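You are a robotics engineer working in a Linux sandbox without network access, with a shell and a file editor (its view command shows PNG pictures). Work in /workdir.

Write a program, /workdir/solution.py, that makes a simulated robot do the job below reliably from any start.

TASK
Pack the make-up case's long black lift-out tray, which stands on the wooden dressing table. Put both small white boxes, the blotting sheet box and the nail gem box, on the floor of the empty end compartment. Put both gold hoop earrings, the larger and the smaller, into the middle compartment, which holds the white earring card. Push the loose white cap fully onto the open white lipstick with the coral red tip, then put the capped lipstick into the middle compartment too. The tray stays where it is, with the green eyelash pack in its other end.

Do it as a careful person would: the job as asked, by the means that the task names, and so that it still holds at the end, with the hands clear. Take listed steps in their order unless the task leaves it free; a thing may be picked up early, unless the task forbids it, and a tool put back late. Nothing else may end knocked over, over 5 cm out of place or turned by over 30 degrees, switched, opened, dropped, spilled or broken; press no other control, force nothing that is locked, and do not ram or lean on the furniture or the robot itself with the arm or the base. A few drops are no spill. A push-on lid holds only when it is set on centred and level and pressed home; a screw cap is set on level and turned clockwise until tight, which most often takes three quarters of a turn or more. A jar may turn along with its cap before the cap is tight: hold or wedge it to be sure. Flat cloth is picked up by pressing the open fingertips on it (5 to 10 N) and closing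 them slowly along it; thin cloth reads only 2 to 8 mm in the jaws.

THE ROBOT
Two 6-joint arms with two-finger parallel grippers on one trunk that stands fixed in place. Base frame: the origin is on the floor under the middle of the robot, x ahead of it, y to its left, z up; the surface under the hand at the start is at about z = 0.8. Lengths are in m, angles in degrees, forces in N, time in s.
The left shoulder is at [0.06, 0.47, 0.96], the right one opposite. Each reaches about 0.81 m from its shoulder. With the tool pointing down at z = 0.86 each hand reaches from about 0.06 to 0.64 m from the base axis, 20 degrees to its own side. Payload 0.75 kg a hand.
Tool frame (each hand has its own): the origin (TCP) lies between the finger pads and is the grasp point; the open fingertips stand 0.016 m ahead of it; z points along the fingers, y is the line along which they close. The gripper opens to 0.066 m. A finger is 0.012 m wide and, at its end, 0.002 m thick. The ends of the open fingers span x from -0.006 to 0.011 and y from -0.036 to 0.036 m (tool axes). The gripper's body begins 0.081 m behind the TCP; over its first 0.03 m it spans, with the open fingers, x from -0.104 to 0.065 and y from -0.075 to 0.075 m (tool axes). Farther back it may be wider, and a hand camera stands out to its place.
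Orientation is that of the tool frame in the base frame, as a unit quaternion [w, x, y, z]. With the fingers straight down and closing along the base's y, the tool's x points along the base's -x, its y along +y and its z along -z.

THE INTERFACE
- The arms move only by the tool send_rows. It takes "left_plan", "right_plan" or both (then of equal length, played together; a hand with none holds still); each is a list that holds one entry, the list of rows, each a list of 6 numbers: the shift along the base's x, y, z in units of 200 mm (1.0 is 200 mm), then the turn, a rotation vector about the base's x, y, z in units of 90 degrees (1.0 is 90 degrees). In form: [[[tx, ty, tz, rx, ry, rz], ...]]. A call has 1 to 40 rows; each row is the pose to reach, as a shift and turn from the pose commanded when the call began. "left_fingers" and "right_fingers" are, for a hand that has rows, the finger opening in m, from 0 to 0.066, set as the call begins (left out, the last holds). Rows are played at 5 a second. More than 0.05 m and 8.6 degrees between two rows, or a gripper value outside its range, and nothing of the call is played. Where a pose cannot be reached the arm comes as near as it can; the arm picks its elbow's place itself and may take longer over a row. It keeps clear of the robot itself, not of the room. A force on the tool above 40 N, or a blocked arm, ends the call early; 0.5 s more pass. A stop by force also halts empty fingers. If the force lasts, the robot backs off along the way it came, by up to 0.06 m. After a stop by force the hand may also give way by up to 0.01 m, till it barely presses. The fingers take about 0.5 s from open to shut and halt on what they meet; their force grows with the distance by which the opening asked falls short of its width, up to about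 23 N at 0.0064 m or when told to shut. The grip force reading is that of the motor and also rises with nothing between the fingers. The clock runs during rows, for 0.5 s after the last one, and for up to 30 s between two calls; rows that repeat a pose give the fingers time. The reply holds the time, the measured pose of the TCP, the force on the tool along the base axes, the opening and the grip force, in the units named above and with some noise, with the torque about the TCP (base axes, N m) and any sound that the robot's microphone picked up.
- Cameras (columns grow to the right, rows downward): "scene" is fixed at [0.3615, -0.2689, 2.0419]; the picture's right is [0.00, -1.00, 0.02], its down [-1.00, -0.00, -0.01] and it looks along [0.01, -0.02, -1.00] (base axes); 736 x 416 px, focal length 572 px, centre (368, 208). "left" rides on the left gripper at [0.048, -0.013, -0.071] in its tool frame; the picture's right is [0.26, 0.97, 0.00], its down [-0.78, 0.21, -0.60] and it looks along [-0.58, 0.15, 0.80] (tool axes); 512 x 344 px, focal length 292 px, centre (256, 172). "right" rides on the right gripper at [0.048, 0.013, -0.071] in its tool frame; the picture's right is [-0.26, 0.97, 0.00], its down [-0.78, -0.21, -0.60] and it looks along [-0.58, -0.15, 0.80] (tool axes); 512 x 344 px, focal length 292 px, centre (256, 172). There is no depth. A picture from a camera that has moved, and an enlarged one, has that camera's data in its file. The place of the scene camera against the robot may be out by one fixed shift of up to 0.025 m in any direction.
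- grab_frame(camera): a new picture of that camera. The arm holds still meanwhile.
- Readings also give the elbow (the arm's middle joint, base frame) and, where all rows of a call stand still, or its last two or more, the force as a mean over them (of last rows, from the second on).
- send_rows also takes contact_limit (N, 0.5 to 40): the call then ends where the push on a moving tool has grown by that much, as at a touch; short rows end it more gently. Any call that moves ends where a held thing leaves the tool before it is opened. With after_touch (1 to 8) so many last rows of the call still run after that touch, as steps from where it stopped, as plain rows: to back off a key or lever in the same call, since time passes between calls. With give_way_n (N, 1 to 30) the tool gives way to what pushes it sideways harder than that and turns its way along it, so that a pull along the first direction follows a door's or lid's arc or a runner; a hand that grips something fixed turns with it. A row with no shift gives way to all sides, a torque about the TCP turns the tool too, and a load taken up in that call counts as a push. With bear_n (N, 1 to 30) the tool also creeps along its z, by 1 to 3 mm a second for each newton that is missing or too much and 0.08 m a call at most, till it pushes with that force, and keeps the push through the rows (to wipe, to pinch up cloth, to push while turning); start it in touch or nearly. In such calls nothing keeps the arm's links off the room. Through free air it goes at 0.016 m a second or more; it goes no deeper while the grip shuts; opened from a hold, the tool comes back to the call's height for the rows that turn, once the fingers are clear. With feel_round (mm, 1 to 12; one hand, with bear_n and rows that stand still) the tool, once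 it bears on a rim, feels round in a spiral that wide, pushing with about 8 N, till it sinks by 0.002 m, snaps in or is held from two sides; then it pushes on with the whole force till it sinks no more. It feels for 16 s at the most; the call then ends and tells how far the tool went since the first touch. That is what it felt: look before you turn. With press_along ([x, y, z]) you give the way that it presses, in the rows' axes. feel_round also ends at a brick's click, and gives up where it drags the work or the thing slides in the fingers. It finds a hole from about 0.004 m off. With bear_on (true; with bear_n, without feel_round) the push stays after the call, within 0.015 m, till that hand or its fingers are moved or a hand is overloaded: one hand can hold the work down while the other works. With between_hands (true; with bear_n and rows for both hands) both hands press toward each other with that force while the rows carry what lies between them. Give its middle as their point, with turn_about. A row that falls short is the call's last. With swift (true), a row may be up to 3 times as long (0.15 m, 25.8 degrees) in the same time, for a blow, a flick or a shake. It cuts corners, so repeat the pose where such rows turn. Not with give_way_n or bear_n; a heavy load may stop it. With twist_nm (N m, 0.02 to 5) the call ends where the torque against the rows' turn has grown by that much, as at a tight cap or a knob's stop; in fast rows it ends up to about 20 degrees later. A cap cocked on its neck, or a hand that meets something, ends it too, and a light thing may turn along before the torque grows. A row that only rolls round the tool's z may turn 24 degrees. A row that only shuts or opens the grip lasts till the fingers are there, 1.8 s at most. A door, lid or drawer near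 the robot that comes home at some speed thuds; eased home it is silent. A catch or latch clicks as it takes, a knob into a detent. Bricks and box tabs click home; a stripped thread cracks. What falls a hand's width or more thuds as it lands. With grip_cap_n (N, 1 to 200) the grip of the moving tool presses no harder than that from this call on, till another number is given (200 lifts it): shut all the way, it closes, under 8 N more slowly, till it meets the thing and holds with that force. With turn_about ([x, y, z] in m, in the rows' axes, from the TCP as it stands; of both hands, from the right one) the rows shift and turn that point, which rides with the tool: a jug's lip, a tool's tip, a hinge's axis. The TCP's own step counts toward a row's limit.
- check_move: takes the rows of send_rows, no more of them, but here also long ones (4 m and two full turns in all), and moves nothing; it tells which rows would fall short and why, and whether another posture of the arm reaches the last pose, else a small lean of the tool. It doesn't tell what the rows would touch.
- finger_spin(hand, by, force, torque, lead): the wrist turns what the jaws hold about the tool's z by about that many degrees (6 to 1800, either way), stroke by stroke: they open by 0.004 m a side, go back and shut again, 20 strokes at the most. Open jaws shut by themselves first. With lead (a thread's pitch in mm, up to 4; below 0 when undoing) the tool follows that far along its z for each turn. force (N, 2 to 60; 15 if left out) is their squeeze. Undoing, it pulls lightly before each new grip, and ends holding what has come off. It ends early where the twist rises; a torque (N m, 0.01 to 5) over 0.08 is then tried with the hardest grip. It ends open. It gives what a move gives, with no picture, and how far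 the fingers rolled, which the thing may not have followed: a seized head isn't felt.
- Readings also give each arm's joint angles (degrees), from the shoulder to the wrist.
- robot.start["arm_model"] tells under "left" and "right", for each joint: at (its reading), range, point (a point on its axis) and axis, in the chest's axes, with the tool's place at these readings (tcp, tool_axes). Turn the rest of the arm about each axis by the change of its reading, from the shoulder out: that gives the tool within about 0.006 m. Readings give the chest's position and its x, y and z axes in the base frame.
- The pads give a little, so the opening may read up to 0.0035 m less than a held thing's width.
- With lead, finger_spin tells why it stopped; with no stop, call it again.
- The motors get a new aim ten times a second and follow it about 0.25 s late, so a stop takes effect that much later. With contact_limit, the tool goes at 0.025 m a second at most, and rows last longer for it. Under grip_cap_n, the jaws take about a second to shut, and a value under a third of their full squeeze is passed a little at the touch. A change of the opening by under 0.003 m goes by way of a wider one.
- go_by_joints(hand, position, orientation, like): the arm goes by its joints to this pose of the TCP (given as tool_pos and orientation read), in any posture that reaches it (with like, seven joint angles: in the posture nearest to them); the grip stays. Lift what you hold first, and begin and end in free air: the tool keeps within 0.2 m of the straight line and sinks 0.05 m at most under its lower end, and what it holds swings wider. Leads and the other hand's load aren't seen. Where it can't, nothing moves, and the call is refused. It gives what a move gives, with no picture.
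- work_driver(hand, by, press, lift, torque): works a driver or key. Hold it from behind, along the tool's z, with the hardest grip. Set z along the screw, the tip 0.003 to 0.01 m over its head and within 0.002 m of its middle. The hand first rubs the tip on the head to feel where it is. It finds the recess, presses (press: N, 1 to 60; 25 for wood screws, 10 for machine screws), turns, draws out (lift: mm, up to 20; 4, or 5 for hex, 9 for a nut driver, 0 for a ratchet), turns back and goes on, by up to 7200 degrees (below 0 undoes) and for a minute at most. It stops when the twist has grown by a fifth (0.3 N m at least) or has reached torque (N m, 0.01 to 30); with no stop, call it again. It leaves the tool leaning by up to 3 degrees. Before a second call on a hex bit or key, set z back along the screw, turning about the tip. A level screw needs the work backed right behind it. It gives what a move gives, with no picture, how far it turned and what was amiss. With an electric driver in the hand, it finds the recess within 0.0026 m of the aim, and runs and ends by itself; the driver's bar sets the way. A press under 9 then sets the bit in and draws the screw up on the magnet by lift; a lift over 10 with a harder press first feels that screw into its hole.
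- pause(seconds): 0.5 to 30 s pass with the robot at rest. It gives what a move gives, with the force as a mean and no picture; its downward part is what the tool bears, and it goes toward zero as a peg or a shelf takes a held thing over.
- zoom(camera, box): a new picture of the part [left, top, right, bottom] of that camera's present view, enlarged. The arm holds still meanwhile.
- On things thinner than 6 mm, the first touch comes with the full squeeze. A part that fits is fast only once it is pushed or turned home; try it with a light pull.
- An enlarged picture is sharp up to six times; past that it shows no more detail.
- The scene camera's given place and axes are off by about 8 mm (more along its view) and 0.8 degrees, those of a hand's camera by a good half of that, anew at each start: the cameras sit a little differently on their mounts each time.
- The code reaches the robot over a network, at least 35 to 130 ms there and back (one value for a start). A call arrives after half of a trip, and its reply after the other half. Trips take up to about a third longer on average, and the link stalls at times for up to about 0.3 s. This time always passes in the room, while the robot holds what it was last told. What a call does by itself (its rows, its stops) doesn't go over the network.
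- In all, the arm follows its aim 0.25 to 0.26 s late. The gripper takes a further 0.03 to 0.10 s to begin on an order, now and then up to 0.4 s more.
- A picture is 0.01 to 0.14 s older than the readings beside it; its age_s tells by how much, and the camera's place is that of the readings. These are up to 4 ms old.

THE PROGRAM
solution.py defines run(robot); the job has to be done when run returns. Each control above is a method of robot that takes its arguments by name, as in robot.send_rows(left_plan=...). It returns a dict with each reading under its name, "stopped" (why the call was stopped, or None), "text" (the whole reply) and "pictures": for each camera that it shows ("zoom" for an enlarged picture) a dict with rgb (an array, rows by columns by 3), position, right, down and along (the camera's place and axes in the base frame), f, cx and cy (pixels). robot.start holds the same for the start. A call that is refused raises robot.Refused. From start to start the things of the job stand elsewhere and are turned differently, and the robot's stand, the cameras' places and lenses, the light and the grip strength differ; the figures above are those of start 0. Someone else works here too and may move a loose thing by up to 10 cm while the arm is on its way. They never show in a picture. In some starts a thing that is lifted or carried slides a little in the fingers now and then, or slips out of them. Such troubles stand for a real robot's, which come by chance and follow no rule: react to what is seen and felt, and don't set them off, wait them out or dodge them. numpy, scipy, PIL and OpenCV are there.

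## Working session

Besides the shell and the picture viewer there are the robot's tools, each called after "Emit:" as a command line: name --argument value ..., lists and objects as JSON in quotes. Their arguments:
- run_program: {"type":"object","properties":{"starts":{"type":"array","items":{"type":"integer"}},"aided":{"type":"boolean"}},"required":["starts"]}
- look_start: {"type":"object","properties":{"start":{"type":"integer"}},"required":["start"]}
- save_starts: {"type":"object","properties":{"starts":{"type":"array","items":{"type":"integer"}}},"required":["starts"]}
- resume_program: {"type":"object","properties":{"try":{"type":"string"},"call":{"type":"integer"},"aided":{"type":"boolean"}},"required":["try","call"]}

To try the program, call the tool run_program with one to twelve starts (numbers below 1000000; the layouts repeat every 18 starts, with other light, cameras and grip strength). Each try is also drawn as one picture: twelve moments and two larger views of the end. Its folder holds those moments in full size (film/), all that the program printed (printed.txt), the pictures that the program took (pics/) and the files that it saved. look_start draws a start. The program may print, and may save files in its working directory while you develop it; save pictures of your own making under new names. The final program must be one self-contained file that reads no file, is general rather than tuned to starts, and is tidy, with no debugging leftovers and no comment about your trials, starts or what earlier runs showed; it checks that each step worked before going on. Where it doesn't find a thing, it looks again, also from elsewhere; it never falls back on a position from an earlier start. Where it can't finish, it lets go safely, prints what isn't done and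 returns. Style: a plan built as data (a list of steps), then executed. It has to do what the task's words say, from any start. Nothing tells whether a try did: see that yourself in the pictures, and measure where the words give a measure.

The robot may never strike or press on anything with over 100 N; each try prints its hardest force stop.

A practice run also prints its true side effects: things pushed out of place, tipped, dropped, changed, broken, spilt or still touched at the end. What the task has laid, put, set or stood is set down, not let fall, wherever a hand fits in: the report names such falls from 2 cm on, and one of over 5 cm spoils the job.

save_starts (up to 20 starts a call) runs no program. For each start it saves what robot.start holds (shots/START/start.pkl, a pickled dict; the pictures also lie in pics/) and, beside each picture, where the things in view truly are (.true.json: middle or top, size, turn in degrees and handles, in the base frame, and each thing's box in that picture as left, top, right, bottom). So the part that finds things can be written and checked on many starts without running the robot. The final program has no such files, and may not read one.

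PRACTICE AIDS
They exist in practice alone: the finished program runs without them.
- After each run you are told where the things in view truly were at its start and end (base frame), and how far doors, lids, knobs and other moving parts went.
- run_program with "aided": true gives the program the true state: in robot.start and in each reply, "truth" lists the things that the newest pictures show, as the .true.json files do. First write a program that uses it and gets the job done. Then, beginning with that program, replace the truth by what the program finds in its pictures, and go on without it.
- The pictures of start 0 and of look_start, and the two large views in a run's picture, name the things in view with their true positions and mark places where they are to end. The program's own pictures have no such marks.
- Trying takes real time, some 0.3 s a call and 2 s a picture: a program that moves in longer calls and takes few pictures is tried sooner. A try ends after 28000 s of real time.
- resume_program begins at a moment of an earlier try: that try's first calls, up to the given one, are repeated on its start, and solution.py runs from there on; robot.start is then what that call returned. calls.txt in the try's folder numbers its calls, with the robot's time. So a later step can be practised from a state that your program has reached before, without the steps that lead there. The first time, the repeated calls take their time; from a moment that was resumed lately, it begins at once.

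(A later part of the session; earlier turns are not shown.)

```bash
cd /workdir && cat > tools_truth.py <<'E'
import json,glob,pickle
import numpy as np
for s in range(18):
    t=json.load(open(f'shots/{s}/pics/000_scene.true.json'))['things']
    d=pickle.load(open(f'shots/{s}/start.pkl','rb'))
    print('==',s,'R',d['right_tool_pos'],'L',d['left_tool_pos'],'chest',d['chest position'],'cam',d['pictures']['scene']['position'],d['pictures']['scene']['f'], d['pictures']['right']['f'])
    for x in t:
        if 'straight' in x['name']: continue
        print('   ',x['name'],x.get('centre',x.get('top')),x.get('size'),x.get('yaw'),x.get('tilt'),x.get('foot_top_z'))
E
python3 tools_truth.py
python3 -c "
from PIL import Image
import numpy as np
for k in range(3):
    ims=[np.array(Image.open(f'shots/{s}/pics/000_scene.png').convert('RGB')) for s in range(6*k,6*k+6)]
    Image.fromarray(np.vstack([np.hstack(ims[i:i+2]) for i in (0,2,4)])).save(f'/tmp/m{k}.png')
"
```

```text
== 0 R [0.2619, -0.4095, 1.0695] L [0.3962, 0.4707, 1.0642] chest [0.0001, -0.0, 0.96] cam [ 0.3615 -0.2689  2.0419] 571.5 292.4
    blotting sheet box [0.338, -0.121, 0.811] [0.074, 0.05, 0.022] -26.0 0 [0.8, 0.822]
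    lift-out tray card compartment [0.346, -0.497, 0.803] [0.108, 0.134] 96.0 None None
    nail gem box [0.465, -0.012, 0.811] [0.074, 0.05, 0.022] -116.0 0 [0.8, 0.822]
    hoop earring [0.447, -0.719, 0.802] [0.062, 0.062, 0.003] 176.0 0 [0.8, 0.803]
    lift-out tray jewellery compartment [0.334, -0.379, 0.803] [0.108, 0.134] 96.0 None None
    hoop earring [0.614, -0.264, 0.802] [0.06, 0.06, 0.003] 33.0 0 [0.8, 0.803]
    lipstick [0.395, -0.719, 0.833] [0.02, 0.02, 0.067] -56.0 0 [0.8, 0.867]
    lift-out tray [0.334, -0.379, 0.826] [0.356, 0.143, 0.052] 96.0 0 [0.8, 0.852]
    earring card [0.306, -0.382, 0.803] [0.056, 0.066, 0.001] 110.0 0 [0.803, 0.804]
    false eyelash pack [0.322, -0.261, 0.812] [0.068, 0.115, 0.018] 98.0 0 [0.803, 0.821]
    lipstick cap [0.32, -0.65, 0.823] [0.021, 0.021, 0.047] -90.0 0 [0.8, 0.847]
== 1 R [0.3238, -0.1422, 1.0376] L [0.3192, 0.1536, 1.0379] chest [0.0, 0.0001, 0.9599] cam [ 0.0155 -0.3147  2.2065] 546.3 292.4
    blotting sheet box [0.309, 0.293, 0.811] [0.074, 0.05, 0.022] 160.0 0 [0.8, 0.822]
    lift-out tray card compartment [0.354, 0.143, 0.803] [0.108, 0.134] -99.0 None None
    nail gem box [0.427, 0.452, 0.811] [0.074, 0.05, 0.022] 64.0 0 [0.8, 0.822]
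    hoop earring [0.499, -0.341, 0.802] [0.062, 0.062, 0.003] -79.0 0 [0.8, 0.803]
    lift-out tray jewellery compartment [0.335, 0.025, 0.803] [0.108, 0.134] -99.0 None None
    hoop earring [0.526, 0.204, 0.802] [0.06, 0.06, 0.003] -97.0 0 [0.8, 0.803]
    lipstick [0.33, -0.276, 0.833] [0.02, 0.02, 0.067] -17.0 0 [0.8, 0.867]
    lipstick cap [0.27, -0.2, 0.823] [0.021, 0.021, 0.047] -90.0 0 [0.8, 0.847]
    false eyelash pack [0.316, -0.093, 0.812] [0.068, 0.115, 0.018] -97.0 0 [0.803, 0.821]
    lift-out tray [0.335, 0.025, 0.826] [0.356, 0.143, 0.052] -99.0 0 [0.8, 0.852]
    earring card [0.363, 0.021, 0.803] [0.056, 0.066, 0.001] -85.0 0 [0.803, 0.804]
    make-up case left latch [0.532, -0.034, 1.267] None None None None
    bronzer compact lid [0.54, 0.3, 0.813] None None None None
    bronzer compact [0.54, 0.3, 0.804] [0.07, 0.07, 0.009] -90.0 0 [0.8, 0.809]
    make-up case plain lid [0.672, -0.129, 1.139] None None None None
    make-up case handle lid [0.672, 0.068, 1.14] None None None None
== 2 R [0.3329, -0.121, 1.0375] L [0.3289, 0.1319, 1.0376] chest [0.0001, -0.0001, 0.96] cam [ 0.2938 -0.4864  2.1492] 559.5 292.4
    blotting sheet box [0.294, 0.343, 0.811] [0.074, 0.05, 0.022] 87.0 0 [0.8, 0.822]
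    lift-out tray card compartment [0.34, 0.146, 0.803] [0.108, 0.134] -105.0 None None
    nail gem box [0.449, 0.287, 0.811] [0.074, 0.05, 0.022] -118.0 0 [0.8, 0.822]
    hoop earring [0.536, -0.309, 0.802] [0.062, 0.062, 0.003] 24.0 0 [0.8, 0.803]
    hoop earring [0.48, 0.169, 0.802] [0.06, 0.06, 0.003] -111.0 0 [0.8, 0.803]
    lipstick [0.457, -0.236, 0.833] [0.02, 0.02, 0.067] -107.0 0 [0.8, 0.867]
    lipstick cap [0.27, -0.2, 0.823] [0.021, 0.021, 0.047] -90.0 0 [0.8, 0.847]
    false eyelash pack [0.28, -0.084, 0.812] [0.068, 0.115, 0.018] -103.0 0 [0.803, 0.821]
    lift-out tray [0.31, 0.031, 0.826] [0.356, 0.143, 0.052] -105.0 0 [0.8, 0.852]
    earring card [0.337, 0.024, 0.803] [0.056, 0.066, 0.001] -91.0 0 [0.803, 0.804]
    make-up case left latch [0.532, -0.034, 1.267] None None None None
    make-up case plain lid [0.672, -0.129, 1.139] None None None None
    bronzer compact lid [0.54, 0.3, 0.813] None None None None
    bronzer compact [0.54, 0.3, 0.804] [0.07, 0.07, 0.009] -90.0 0 [0.8, 0.809]
    make-up case handle lid [0.672, 0.068, 1.14] None None None None
    make-up case [0.672, -0.032, 0.965] [0.38, 0.278, 0.33] 0.0 0 [0.8, 1.13]
== 3 R [0.2771, -0.0855, 1.102] L [0.3226, 0.146, 1.0378] chest [-0.0001, -0.0001, 0.9601] cam [0.5399 0.0643 1.8891] 511.8 292.4
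    blotting sheet box [0.307, 0.357, 0.811] [0.074, 0.05, 0.022] 18.0 0 [0.8, 0.822]
    lift-out tray card compartment [0.331, -0.017, 0.803] [0.108, 0.134] 74.0 None None
    nail gem box [0.445, 0.397, 0.811] [0.074, 0.05, 0.022] 150.0 0 [0.8, 0.822]
    hoop earring [0.633, -0.241, 0.802] [0.062, 0.062, 0.003] 17.0 0 [0.8, 0.803]
    lift-out tray jewellery compartment [0.363, 0.098, 0.803] [0.108, 0.134] 74.0 None None
    hoop earring [0.582, 0.266, 0.802] [0.06, 0.06, 0.003] -95.0 0 [0.8, 0.803]
    lipstick [0.407, -0.278, 0.833] [0.02, 0.02, 0.067] -69.0 0 [0.8, 0.867]
    lift-out tray [0.363, 0.098, 0.826] [0.356, 0.143, 0.052] 74.0 0 [0.8, 0.852]
    earring card [0.336, 0.105, 0.803] [0.056, 0.066, 0.001] 88.0 0 [0.803, 0.804]
    false eyelash pack [0.395, 0.213, 0.812] [0.068, 0.115, 0.018] 76.0 0 [0.803, 0.821]
    lipstick cap [0.32, -0.15, 0.823] [0.021, 0.021, 0.047] -90.0 0 [0.8, 0.847]
    make-up case left latch [0.582, 0.016, 1.267] None None None None
    bronzer compact lid [0.59, 0.35, 0.813] None None None None
    bronzer compact [0.59, 0.35, 0.804] [0.07, 0.07, 0.009] -90.0 0 [0.8, 0.809]
    make-up case handle lid [0.722, 0.118, 1.14] None None None None
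    make-up case upper plain-side tray [0.722, -0.043, 1.045] None None None None
== 4 R [0.3166, -0.1585, 1.0739] L [0.3332, 0.1205, 1.0371] chest [-0.0001, -0.0001, 0.9599] cam [0.0516 0.0247 1.8628] 441.1 292.4
    blotting sheet box [0.255, 0.349, 0.811] [0.074, 0.05, 0.022] 119.0 0 [0.8, 0.822]
    lift-out tray card compartment [0.345, 0.058, 0.803] [0.108, 0.134] -82.0 None None
    nail gem box [0.341, 0.223, 0.811] [0.074, 0.05, 0.022] 12.0 0 [0.8, 0.822]
    hoop earring [0.466, -0.424, 0.802] [0.062, 0.062, 0.003] 179.0 0 [0.8, 0.803]
    lift-out tray jewellery compartment [0.362, -0.06, 0.803] [0.108, 0.134] -82.0 None None
    hoop earring [0.579, 0.069, 0.802] [0.06, 0.06, 0.003] -163.0 0 [0.8, 0.803]
    lipstick [0.231, -0.251, 0.833] [0.02, 0.02, 0.067] 147.0 0 [0.8, 0.867]
    false eyelash pack [0.379, -0.178, 0.812] [0.068, 0.115, 0.018] -80.0 0 [0.803, 0.821]
    lift-out tray [0.362, -0.06, 0.826] [0.356, 0.143, 0.052] -82.0 0 [0.8, 0.852]
    lipstick cap [0.27, -0.3, 0.823] [0.021, 0.021, 0.047] -90.0 0 [0.8, 0.847]
    earring card [0.39, -0.056, 0.803] [0.056, 0.066, 0.001] -68.0 0 [0.803, 0.804]
    bronzer compact lid [0.54, 0.2, 0.813] None None None None
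    bronzer compact [0.54, 0.2, 0.804] [0.07, 0.07, 0.009] -90.0 0 [0.8, 0.809]
    rinsing bowl [0.54, 0.34, 0.828] [0.112, 0.109, 0.056] -90.0 0 [0.8, 0.856]
    make-up case plain lid [0.672, -0.229, 1.139] None None None None
    brow gel cap [0.63, 0.191, 0.808] [0.015, 0.015, 0.093] 90.0 90 [0.8, 0.815]
== 5 R [0.3611, -0.3624, 1.0649] L [0.3489, 0.0632, 1.0356] chest [-0.0001, 0.0, 0.96] cam [-0.0389 -0.4133  2.1783] 571.5 292.4
    blotting sheet box [0.306, 0.246, 0.811] [0.074, 0.05, 0.022] 115.0 0 [0.8, 0.822]
    lift-out tray card compartment [0.35, 0.019, 0.803] [0.108, 0.134] -90.0 None None
    nail gem box [0.388, 0.141, 0.811] [0.074, 0.05, 0.022] 106.0 0 [0.8, 0.822]
    hoop earring [0.443, -0.516, 0.802] [0.062, 0.062, 0.003] -104.0 0 [0.8, 0.803]
    lift-out tray jewellery compartment [0.35, -0.1, 0.803] [0.108, 0.134] -90.0 None None
    hoop earring [0.477, 0.06, 0.802] [0.06, 0.06, 0.003] 86.0 0 [0.8, 0.803]
    lipstick [0.298, -0.389, 0.833] [0.02, 0.02, 0.067] 104.0 0 [0.8, 0.867]
    lipstick cap [0.27, -0.35, 0.823] [0.021, 0.021, 0.047] -90.0 0 [0.8, 0.847]
    lift-out tray [0.35, -0.1, 0.826] [0.356, 0.143, 0.052] -90.0 0 [0.8, 0.852]
    earring card [0.378, -0.1, 0.803] [0.056, 0.066, 0.001] -76.0 0 [0.803, 0.804]
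    false eyelash pack [0.35, -0.219, 0.812] [0.068, 0.115, 0.018] -88.0 0 [0.803, 0.821]
    bronzer compact lid [0.54, 0.15, 0.813] None None None None
    bronzer compact [0.54, 0.15, 0.804] [0.07, 0.07, 0.009] -90.0 0 [0.8, 0.809]
    make-up case left latch [0.532, -0.184, 1.267] None None None None
    make-up case plain lid [0.672, -0.279, 1.139] None None None None
    rinsing bowl [0.54, 0.29, 0.828] [0.112, 0.109, 0.056] -90.0 0 [0.8, 0.856]
== 6 R [0.3377, -0.2468, 1.0633] L [0.2867, 0.0455, 1.0644] chest [-0.0001, 0.0002, 0.96] cam [0.2802 0.0815 1.9217] 419.0 292.4
    blotting sheet box [0.32, 0.193, 0.811] [0.074, 0.05, 0.022] -85.0 0 [0.8, 0.822]
    lift-out tray card compartment [0.297, -0.166, 0.803] [0.108, 0.134] 76.0 None None
    nail gem box [0.389, 0.304, 0.811] [0.074, 0.05, 0.022] 1.0 0 [0.8, 0.822]
    hoop earring [0.572, -0.403, 0.802] [0.062, 0.062, 0.003] -89.0 0 [0.8, 0.803]
    lift-out tray jewellery compartment [0.326, -0.05, 0.803] [0.108, 0.134] 76.0 None None
    hoop earring [0.525, 0.088, 0.802] [0.06, 0.06, 0.003] 171.0 0 [0.8, 0.803]
    lipstick [0.408, -0.293, 0.833] [0.02, 0.02, 0.067] 37.0 0 [0.8, 0.867]
    lipstick cap [0.27, -0.3, 0.823] [0.021, 0.021, 0.047] -90.0 0 [0.8, 0.847]
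    false eyelash pack [0.355, 0.065, 0.812] [0.068, 0.115, 0.018] 78.0 0 [0.803, 0.821]
    lift-out tray [0.326, -0.05, 0.826] [0.356, 0.143, 0.052] 76.0 0 [0.8, 0.852]
    earring card [0.299, -0.043, 0.803] [0.056, 0.066, 0.001] 90.0 0 [0.803, 0.804]
    make-up case left latch [0.532, -0.134, 1.267] None None None None
    make-up case plain lid [0.672, -0.229, 1.139] None None None None
    bronzer compact lid [0.54, 0.2, 0.813] None None None None
    bronzer compact [0.54, 0.2, 0.804] [0.07, 0.07, 0.009] -90.0 0 [0.8, 0.809]
    make-up case handle lid [0.672, -0.032, 1.14] None None None None
== 7 R [0.2899, 0.0123, 1.0361] L [0.3134, 0.485, 1.1105] chest [0.0, -0.0001, 0.9599] cam [0.0821 0.5755 1.8048] 548.3 292.4
    blotting sheet box [0.376, 0.755, 0.811] [0.074, 0.05, 0.022] -16.0 0 [0.8, 0.822]
    lift-out tray card compartment [0.332, 0.393, 0.803] [0.108, 0.134] 91.0 None None
    nail gem box [0.451, 0.847, 0.811] [0.074, 0.05, 0.022] 170.0 0 [0.8, 0.822]
    hoop earring [0.609, 0.208, 0.802] [0.062, 0.062, 0.003] -53.0 0 [0.8, 0.803]
    lift-out tray jewellery compartment [0.331, 0.512, 0.803] [0.108, 0.134] 91.0 None None
    hoop earring [0.559, 0.633, 0.802] [0.06, 0.06, 0.003] -94.0 0 [0.8, 0.803]
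    lipstick [0.392, 0.213, 0.833] [0.02, 0.02, 0.067] -6.0 0 [0.8, 0.867]
    lift-out tray [0.331, 0.512, 0.826] [0.356, 0.143, 0.052] 91.0 0 [0.8, 0.852]
    earring card [0.303, 0.512, 0.803] [0.056, 0.066, 0.001] 105.0 0 [0.803, 0.804]
    lipstick cap [0.32, 0.25, 0.823] [0.021, 0.021, 0.047] -90.0 0 [0.8, 0.847]
    false eyelash pack [0.33, 0.631, 0.812] [0.068, 0.115, 0.018] 93.0 0 [0.803, 0.821]
    make-up case handle lid [0.722, 0.518, 1.14] None None None None
    make-up case plain lid [0.722, 0.321, 1.139] None None None None
== 8 R [0.3496, -0.3241, 1.0884] L [0.2904, -0.0126, 1.0383] chest [-0.0001, -0.0, 0.96] cam [0.4647 0.0215 1.8407] 427.5 292.4
    blotting sheet box [0.335, 0.186, 0.811] [0.074, 0.05, 0.022] 16.0 0 [0.8, 0.822]
    lift-out tray card compartment [0.4, 0.019, 0.803] [0.108, 0.134] -90.0 None None
    nail gem box [0.486, 0.197, 0.811] [0.074, 0.05, 0.022] -88.0 0 [0.8, 0.822]
    hoop earring [0.4, -0.454, 0.802] [0.062, 0.062, 0.003] -104.0 0 [0.8, 0.803]
    lift-out tray jewellery compartment [0.4, -0.1, 0.803] [0.108, 0.134] -90.0 None None
    hoop earring [0.579, 0.058, 0.802] [0.06, 0.06, 0.003] -17.0 0 [0.8, 0.803]
    lipstick [0.467, -0.469, 0.833] [0.02, 0.02, 0.067] -149.0 0 [0.8, 0.867]
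    lipstick cap [0.32, -0.35, 0.823] [0.021, 0.021, 0.047] -90.0 0 [0.8, 0.847]
    lift-out tray [0.4, -0.1, 0.826] [0.356, 0.143, 0.052] -90.0 0 [0.8, 0.852]
    earring card [0.428, -0.1, 0.803] [0.056, 0.066, 0.001] -76.0 0 [0.803, 0.804]
    false eyelash pack [0.4, -0.219, 0.812] [0.068, 0.115, 0.018] -88.0 0 [0.803, 0.821]
    eyeshadow palette lid [0.656, -0.242, 1.052] None None None None
    make-up case left latch [0.582, -0.184, 1.267] None None None None
    make-up case plain lid [0.722, -0.279, 1.139] None None None None
    make-up case upper plain-side tray [0.722, -0.243, 1.045] None None None None
    bronzer compact lid [0.59, 0.15, 0.813] None None None None
== 9 R [0.2941, -0.1975, 1.1125] L [0.3507, 0.0515, 1.0357] chest [-0.0, -0.0, 0.96] cam [ 4.7510e-01 -2.0000e-03  2.2235e+00] 571.5 292.4
    blotting sheet box [0.321, 0.243, 0.811] [0.074, 0.05, 0.022] 178.0 0 [0.8, 0.822]
    lift-out tray card compartment [0.317, -0.161, 0.803] [0.108, 0.134] 89.0 None None
    nail gem box [0.342, 0.356, 0.811] [0.074, 0.05, 0.022] 153.0 0 [0.8, 0.822]
    hoop earring [0.439, -0.336, 0.802] [0.062, 0.062, 0.003] 64.0 0 [0.8, 0.803]
    lift-out tray jewellery compartment [0.318, -0.042, 0.803] [0.108, 0.134] 89.0 None None
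    hoop earring [0.435, 0.195, 0.802] [0.06, 0.06, 0.003] -106.0 0 [0.8, 0.803]
    lipstick [0.348, -0.366, 0.833] [0.02, 0.02, 0.067] 14.0 0 [0.8, 0.867]
    false eyelash pack [0.319, 0.077, 0.812] [0.068, 0.115, 0.018] 91.0 0 [0.803, 0.821]
    lift-out tray [0.318, -0.042, 0.826] [0.356, 0.143, 0.052] 89.0 0 [0.8, 0.852]
    earring card [0.29, -0.042, 0.803] [0.056, 0.066, 0.001] 103.0 0 [0.803, 0.804]
    lipstick cap [0.27, -0.25, 0.823] [0.021, 0.021, 0.047] -90.0 0 [0.8, 0.847]
    make-up case left latch [0.532, -0.084, 1.267] None None None None
    make-up case handle lid [0.672, 0.018, 1.14] None None None None
    bronzer compact lid [0.54, 0.25, 0.813] None None None None
    bronzer compact [0.54, 0.25, 0.804] [0.07, 0.07, 0.009] -90.0 0 [0.8, 0.809]
    make-up case upper plain-side tray [0.672, -0.143, 1.045] None None None None
== 10 R [0.2923, -0.2004, 1.1353] L [0.3491, 0.0625, 1.036] chest [0.0, -0.0, 0.96] cam [ 0.4791 -0.0831  1.8651] 494.2 292.4
    blotting sheet box [0.33, 0.244, 0.811] [0.074, 0.05, 0.022] 31.0 0 [0.8, 0.822]
    lift-out tray card compartment [0.36, 0.038, 0.803] [0.108, 0.134] -109.0 None None
    nail gem box [0.445, 0.191, 0.811] [0.074, 0.05, 0.022] -100.0 0 [0.8, 0.822]
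    hoop earring [0.507, -0.386, 0.802] [0.062, 0.062, 0.003] -41.0 0 [0.8, 0.803]
    lift-out tray jewellery compartment [0.321, -0.075, 0.803] [0.108, 0.134] -109.0 None None
    hoop earring [0.528, 0.091, 0.802] [0.06, 0.06, 0.003] 47.0 0 [0.8, 0.803]
    lipstick [0.447, -0.303, 0.833] [0.02, 0.02, 0.067] -148.0 0 [0.8, 0.867]
    lift-out tray [0.321, -0.075, 0.826] [0.356, 0.143, 0.052] -109.0 0 [0.8, 0.852]
    earring card [0.347, -0.084, 0.803] [0.056, 0.066, 0.001] -95.0 0 [0.803, 0.804]
    make-up case left latch [0.532, -0.134, 1.267] None None None None
    bronzer compact lid [0.54, 0.2, 0.813] None None None None
    lipstick cap [0.27, -0.3, 0.823] [0.021, 0.021, 0.047] -90.0 0 [0.8, 0.847]
    false eyelash pack [0.282, -0.188, 0.812] [0.068, 0.115, 0.018] -107.0 0 [0.803, 0.821]
    bronzer compact [0.54, 0.2, 0.804] [0.07, 0.07, 0.009] -90.0 0 [0.8, 0.809]
    make-up case handle lid [0.672, -0.032, 1.14] None None None None
    brow gel cap [0.63, 0.191, 0.808] [0.015, 0.015, 0.093] 90.0 90 [0.8, 0.815]
== 11 R [0.2921, -0.2005, 1.1041] L [0.2817, 0.0728, 1.0947] chest [0.0001, 0.0001, 0.9601] cam [0.4547 0.0629 1.8431] 457.8 292.4
    blotting sheet box [0.448, 0.368, 0.811] [0.074, 0.05, 0.022] -52.0 0 [0.8, 0.822]
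    lift-out tray card compartment [0.409, 0.082, 0.803] [0.108, 0.134] -102.0 None None
    nail gem box [0.458, 0.241, 0.811] [0.074, 0.05, 0.022] 177.0 0 [0.8, 0.822]
    hoop earring [0.489, -0.292, 0.802] [0.062, 0.062, 0.003] -10.0 0 [0.8, 0.803]
    lift-out tray jewellery compartment [0.385, -0.035, 0.803] [0.108, 0.134] -102.0 None None
    hoop earring [0.591, 0.123, 0.802] [0.06, 0.06, 0.003] -165.0 0 [0.8, 0.803]
    lipstick [0.387, -0.388, 0.833] [0.02, 0.02, 0.067] -147.0 0 [0.8, 0.867]
    lipstick cap [0.32, -0.25, 0.823] [0.021, 0.021, 0.047] -90.0 0 [0.8, 0.847]
    false eyelash pack [0.361, -0.152, 0.812] [0.068, 0.115, 0.018] -100.0 0 [0.803, 0.821]
    lift-out tray [0.385, -0.035, 0.826] [0.356, 0.143, 0.052] -102.0 0 [0.8, 0.852]
    earring card [0.412, -0.041, 0.803] [0.056, 0.066, 0.001] -88.0 0 [0.803, 0.804]
    make-up case left latch [0.582, -0.084, 1.267] None None None None
    eyeshadow palette lid [0.656, -0.142, 1.052] None None None None
    make-up case plain lid [0.722, -0.179, 1.139] None None None None
    make-up case upper plain-side tray [0.722, -0.143, 1.045] None None None None
    make-up case handle lid [0.722, 0.018, 1.14] None None None None
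== 12 R [0.3106, -0.2807, 1.1126] L [0.3479, 0.0648, 1.0365] chest [0.0001, -0.0, 0.96] cam [ 0.7878 -0.124   2.1799] 571.5 292.4
    blotting sheet box [0.372, 0.252, 0.811] [0.074, 0.05, 0.022] -60.0 0 [0.8, 0.822]
    lift-out tray card compartment [0.375, 0.031, 0.803] [0.108, 0.134] -94.0 None None
    nail gem box [0.479, 0.189, 0.811] [0.074, 0.05, 0.022] 33.0 0 [0.8, 0.822]
    hoop earring [0.645, -0.345, 0.802] [0.062, 0.062, 0.003] -28.0 0 [0.8, 0.803]
    lift-out tray jewellery compartment [0.367, -0.088, 0.803] [0.108, 0.134] -94.0 None None
    hoop earring [0.527, 0.074, 0.802] [0.06, 0.06, 0.003] -61.0 0 [0.8, 0.803]
    lipstick [0.315, -0.385, 0.833] [0.02, 0.02, 0.067] -59.0 0 [0.8, 0.867]
    lift-out tray [0.367, -0.088, 0.826] [0.356, 0.143, 0.052] -94.0 0 [0.8, 0.852]
    lipstick cap [0.32, -0.3, 0.823] [0.021, 0.021, 0.047] -90.0 0 [0.8, 0.847]
    earring card [0.395, -0.09, 0.803] [0.056, 0.066, 0.001] -80.0 0 [0.803, 0.804]
    false eyelash pack [0.359, -0.207, 0.812] [0.068, 0.115, 0.018] -92.0 0 [0.803, 0.821]
    make-up case left latch [0.582, -0.134, 1.267] None None None None
    bronzer compact lid [0.59, 0.2, 0.813] None None None None
    bronzer compact [0.59, 0.2, 0.804] [0.07, 0.07, 0.009] -90.0 0 [0.8, 0.809]
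    make-up case handle lid [0.722, -0.032, 1.14] None None None None
    brow gel cap [0.68, 0.191, 0.808] [0.015, 0.015, 0.093] 90.0 90 [0.8, 0.815]
== 13 R [0.3602, -0.4057, 1.1122] L [0.2903, 0.0067, 1.036] chest [-0.0001, 0.0, 0.9599] cam [ 0.1669 -0.4416  1.8454] 464.6 292.4
    blotting sheet box [0.319, 0.188, 0.811] [0.074, 0.05, 0.022] -11.0 0 [0.8, 0.822]
    lift-out tray card compartment [0.35, 0.039, 0.803] [0.108, 0.134] -91.0 None None
    nail gem box [0.427, 0.18, 0.811] [0.074, 0.05, 0.022] -178.0 0 [0.8, 0.822]
    hoop earring [0.614, -0.471, 0.802] [0.062, 0.062, 0.003] -24.0 0 [0.8, 0.803]
    lift-out tray jewellery compartment [0.347, -0.08, 0.803] [0.108, 0.134] -91.0 None None
    hoop earring [0.498, 0.017, 0.802] [0.06, 0.06, 0.003] -12.0 0 [0.8, 0.803]
    lipstick [0.35, -0.501, 0.833] [0.02, 0.02, 0.067] 129.0 0 [0.8, 0.867]
    lift-out tray [0.347, -0.08, 0.826] [0.356, 0.143, 0.052] -91.0 0 [0.8, 0.852]
    earring card [0.375, -0.081, 0.803] [0.056, 0.066, 0.001] -77.0 0 [0.803, 0.804]
    lipstick cap [0.32, -0.35, 0.823] [0.021, 0.021, 0.047] -90.0 0 [0.8, 0.847]
    false eyelash pack [0.344, -0.199, 0.812] [0.068, 0.115, 0.018] -89.0 0 [0.803, 0.821]
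    make-up case left latch [0.582, -0.184, 1.267] None None None None
    make-up case plain lid [0.722, -0.279, 1.139] None None None None
    bronzer compact lid [0.59, 0.15, 0.813] None None None None
    bronzer compact [0.59, 0.15, 0.804] [0.07, 0.07, 0.009] -90.0 0 [0.8, 0.809]
== 14 R [0.2944, -0.1967, 1.1104] L [0.2838, 0.0599, 1.0765] chest [-0.0002, 0.0001, 0.96] cam [0.5327 0.0822 1.8219] 475.0 292.4
    blotting sheet box [0.343, 0.249, 0.811] [0.074, 0.05, 0.022] 16.0 0 [0.8, 0.822]
    lift-out tray card compartment [0.372, 0.075, 0.803] [0.108, 0.134] -90.0 None None
    nail gem box [0.478, 0.302, 0.811] [0.074, 0.05, 0.022] -141.0 0 [0.8, 0.822]
    hoop earring [0.48, -0.321, 0.802] [0.062, 0.062, 0.003] -104.0 0 [0.8, 0.803]
    lift-out tray jewellery compartment [0.371, -0.044, 0.803] [0.108, 0.134] -90.0 None None
    hoop earring [0.527, 0.125, 0.802] [0.06, 0.06, 0.003] 92.0 0 [0.8, 0.803]
    lipstick [0.473, -0.265, 0.833] [0.02, 0.02, 0.067] -73.0 0 [0.8, 0.867]
    lipstick cap [0.32, -0.25, 0.823] [0.021, 0.021, 0.047] -90.0 0 [0.8, 0.847]
    lift-out tray [0.371, -0.044, 0.826] [0.356, 0.143, 0.052] -90.0 0 [0.8, 0.852]
    false eyelash pack [0.37, -0.163, 0.812] [0.068, 0.115, 0.018] -88.0 0 [0.803, 0.821]
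    earring card [0.399, -0.044, 0.803] [0.056, 0.066, 0.001] -76.0 0 [0.803, 0.804]
    make-up case left latch [0.582, -0.084, 1.267] None None None None
    eyeshadow palette lid [0.656, -0.142, 1.052] None None None None
    make-up case plain lid [0.722, -0.179, 1.139] None None None None
    make-up case handle lid [0.722, 0.018, 1.14] None None None None
    bronzer compact lid [0.59, 0.25, 0.813] None None None None
== 15 R [0.3593, -0.2143, 1.06] L [0.2778, 0.0851, 1.0728] chest [-0.0, -0.0001, 0.96] cam [ 0.6969 -0.0734  2.2105] 571.5 292.4
    blotting sheet box [0.259, 0.327, 0.811] [0.074, 0.05, 0.022] -45.0 0 [0.8, 0.822]
    lift-out tray card compartment [0.346, 0.155, 0.803] [0.108, 0.134] -103.0 None None
    nail gem box [0.419, 0.297, 0.811] [0.074, 0.05, 0.022] -25.0 0 [0.8, 0.822]
    hoop earring [0.548, -0.359, 0.802] [0.062, 0.062, 0.003] 146.0 0 [0.8, 0.803]
    lift-out tray jewellery compartment [0.319, 0.039, 0.803] [0.108, 0.134] -103.0 None None
    hoop earring [0.564, 0.066, 0.802] [0.06, 0.06, 0.003] -104.0 0 [0.8, 0.803]
    lipstick [0.326, -0.383, 0.833] [0.02, 0.02, 0.067] 0.0 0 [0.8, 0.867]
    lift-out tray [0.319, 0.039, 0.826] [0.356, 0.143, 0.052] -103.0 0 [0.8, 0.852]
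    make-up case left latch [0.532, -0.134, 1.267] None None None None
    earring card [0.346, 0.033, 0.803] [0.056, 0.066, 0.001] -89.0 0 [0.803, 0.804]
    false eyelash pack [0.292, -0.077, 0.812] [0.068, 0.115, 0.018] -101.0 0 [0.803, 0.821]
    make-up case upper plain-side tray [0.672, -0.193, 1.045] None None None None
    make-up case plain lid [0.672, -0.229, 1.139] None None None None
    make-up case handle lid [0.672, -0.032, 1.14] None None None None
    make-up case [0.672, -0.132, 0.965] [0.38, 0.278, 0.33] 0.0 0 [0.8, 1.13]
    bronzer compact lid [0.54, 0.2, 0.813] None None None None
== 16 R [0.3176, -0.2724, 1.0839] L [0.2839, 0.0593, 1.0573] chest [0.0001, 0.0001, 0.96] cam [0.1893 0.2194 1.7928] 411.2 292.4
    blotting sheet box [0.347, 0.307, 0.811] [0.074, 0.05, 0.022] -38.0 0 [0.8, 0.822]
    lift-out tray card compartment [0.275, -0.186, 0.803] [0.108, 0.134] 91.0 None None
    nail gem box [0.36, 0.175, 0.811] [0.074, 0.05, 0.022] -76.0 0 [0.8, 0.822]
    hoop earring [0.345, -0.318, 0.802] [0.062, 0.062, 0.003] -78.0 0 [0.8, 0.803]
    lift-out tray jewellery compartment [0.273, -0.067, 0.803] [0.108, 0.134] 91.0 None None
    hoop earring [0.452, 0.209, 0.802] [0.06, 0.06, 0.003] 162.0 0 [0.8, 0.803]
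    lipstick [0.401, -0.244, 0.833] [0.02, 0.02, 0.067] 24.0 0 [0.8, 0.867]
    false eyelash pack [0.271, 0.052, 0.812] [0.068, 0.115, 0.018] 93.0 0 [0.803, 0.821]
    lipstick cap [0.27, -0.3, 0.823] [0.021, 0.021, 0.047] -90.0 0 [0.8, 0.847]
    lift-out tray [0.273, -0.067, 0.826] [0.356, 0.143, 0.052] 91.0 0 [0.8, 0.852]
    earring card [0.245, -0.068, 0.803] [0.056, 0.066, 0.001] 105.0 0 [0.803, 0.804]
    make-up case left latch [0.532, -0.134, 1.267] None None None None
    make-up case plain lid [0.672, -0.229, 1.139] None None None None
    bronzer compact lid [0.54, 0.2, 0.813] None None None None
    bronzer compact [0.54, 0.2, 0.804] [0.07, 0.07, 0.009] -90.0 0 [0.8, 0.809]
    make-up case handle lid [0.672, -0.032, 1.14] None None None None
== 17 R [0.3286, -0.3901, 1.1126] L [0.2884, 0.0306, 1.0364] chest [-0.0001, -0.0, 0.9601] cam [ 0.5299 -0.0197  1.8461] 507.3 292.4
    blotting sheet box [0.258, 0.141, 0.811] [0.074, 0.05, 0.022] -180.0 0 [0.8, 0.822]
    lift-out tray card compartment [0.358, -0.024, 0.803] [0.108, 0.134] -91.0 None None
    nail gem box [0.384, 0.14, 0.811] [0.074, 0.05, 0.022] -16.0 0 [0.8, 0.822]
    hoop earring [0.492, -0.526, 0.802] [0.062, 0.062, 0.003] -76.0 0 [0.8, 0.803]
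    lift-out tray jewellery compartment [0.356, -0.143, 0.803] [0.108, 0.134] -91.0 None None
    hoop earring [0.513, 0.022, 0.802] [0.06, 0.06, 0.003] -126.0 0 [0.8, 0.803]
    lipstick [0.309, -0.39, 0.833] [0.02, 0.02, 0.067] -76.0 0 [0.8, 0.867]
    lift-out tray [0.356, -0.143, 0.826] [0.356, 0.143, 0.052] -91.0 0 [0.8, 0.852]
    lipstick cap [0.27, -0.35, 0.823] [0.021, 0.021, 0.047] -90.0 0 [0.8, 0.847]
    earring card [0.384, -0.143, 0.803] [0.056, 0.066, 0.001] -77.0 0 [0.803, 0.804]
    eyeshadow palette lid [0.606, -0.242, 1.052] None None None None
    make-up case left latch [0.532, -0.184, 1.267] None None None None
    false eyelash pack [0.354, -0.262, 0.812] [0.068, 0.115, 0.018] -89.0 0 [0.803, 0.821]
    bronzer compact lid [0.54, 0.15, 0.813] None None None None
    bronzer compact [0.54, 0.15, 0.804] [0.07, 0.07, 0.009] -90.0 0 [0.8, 0.809]
    make-up case plain lid [0.672, -0.279, 1.139] None None None None
```

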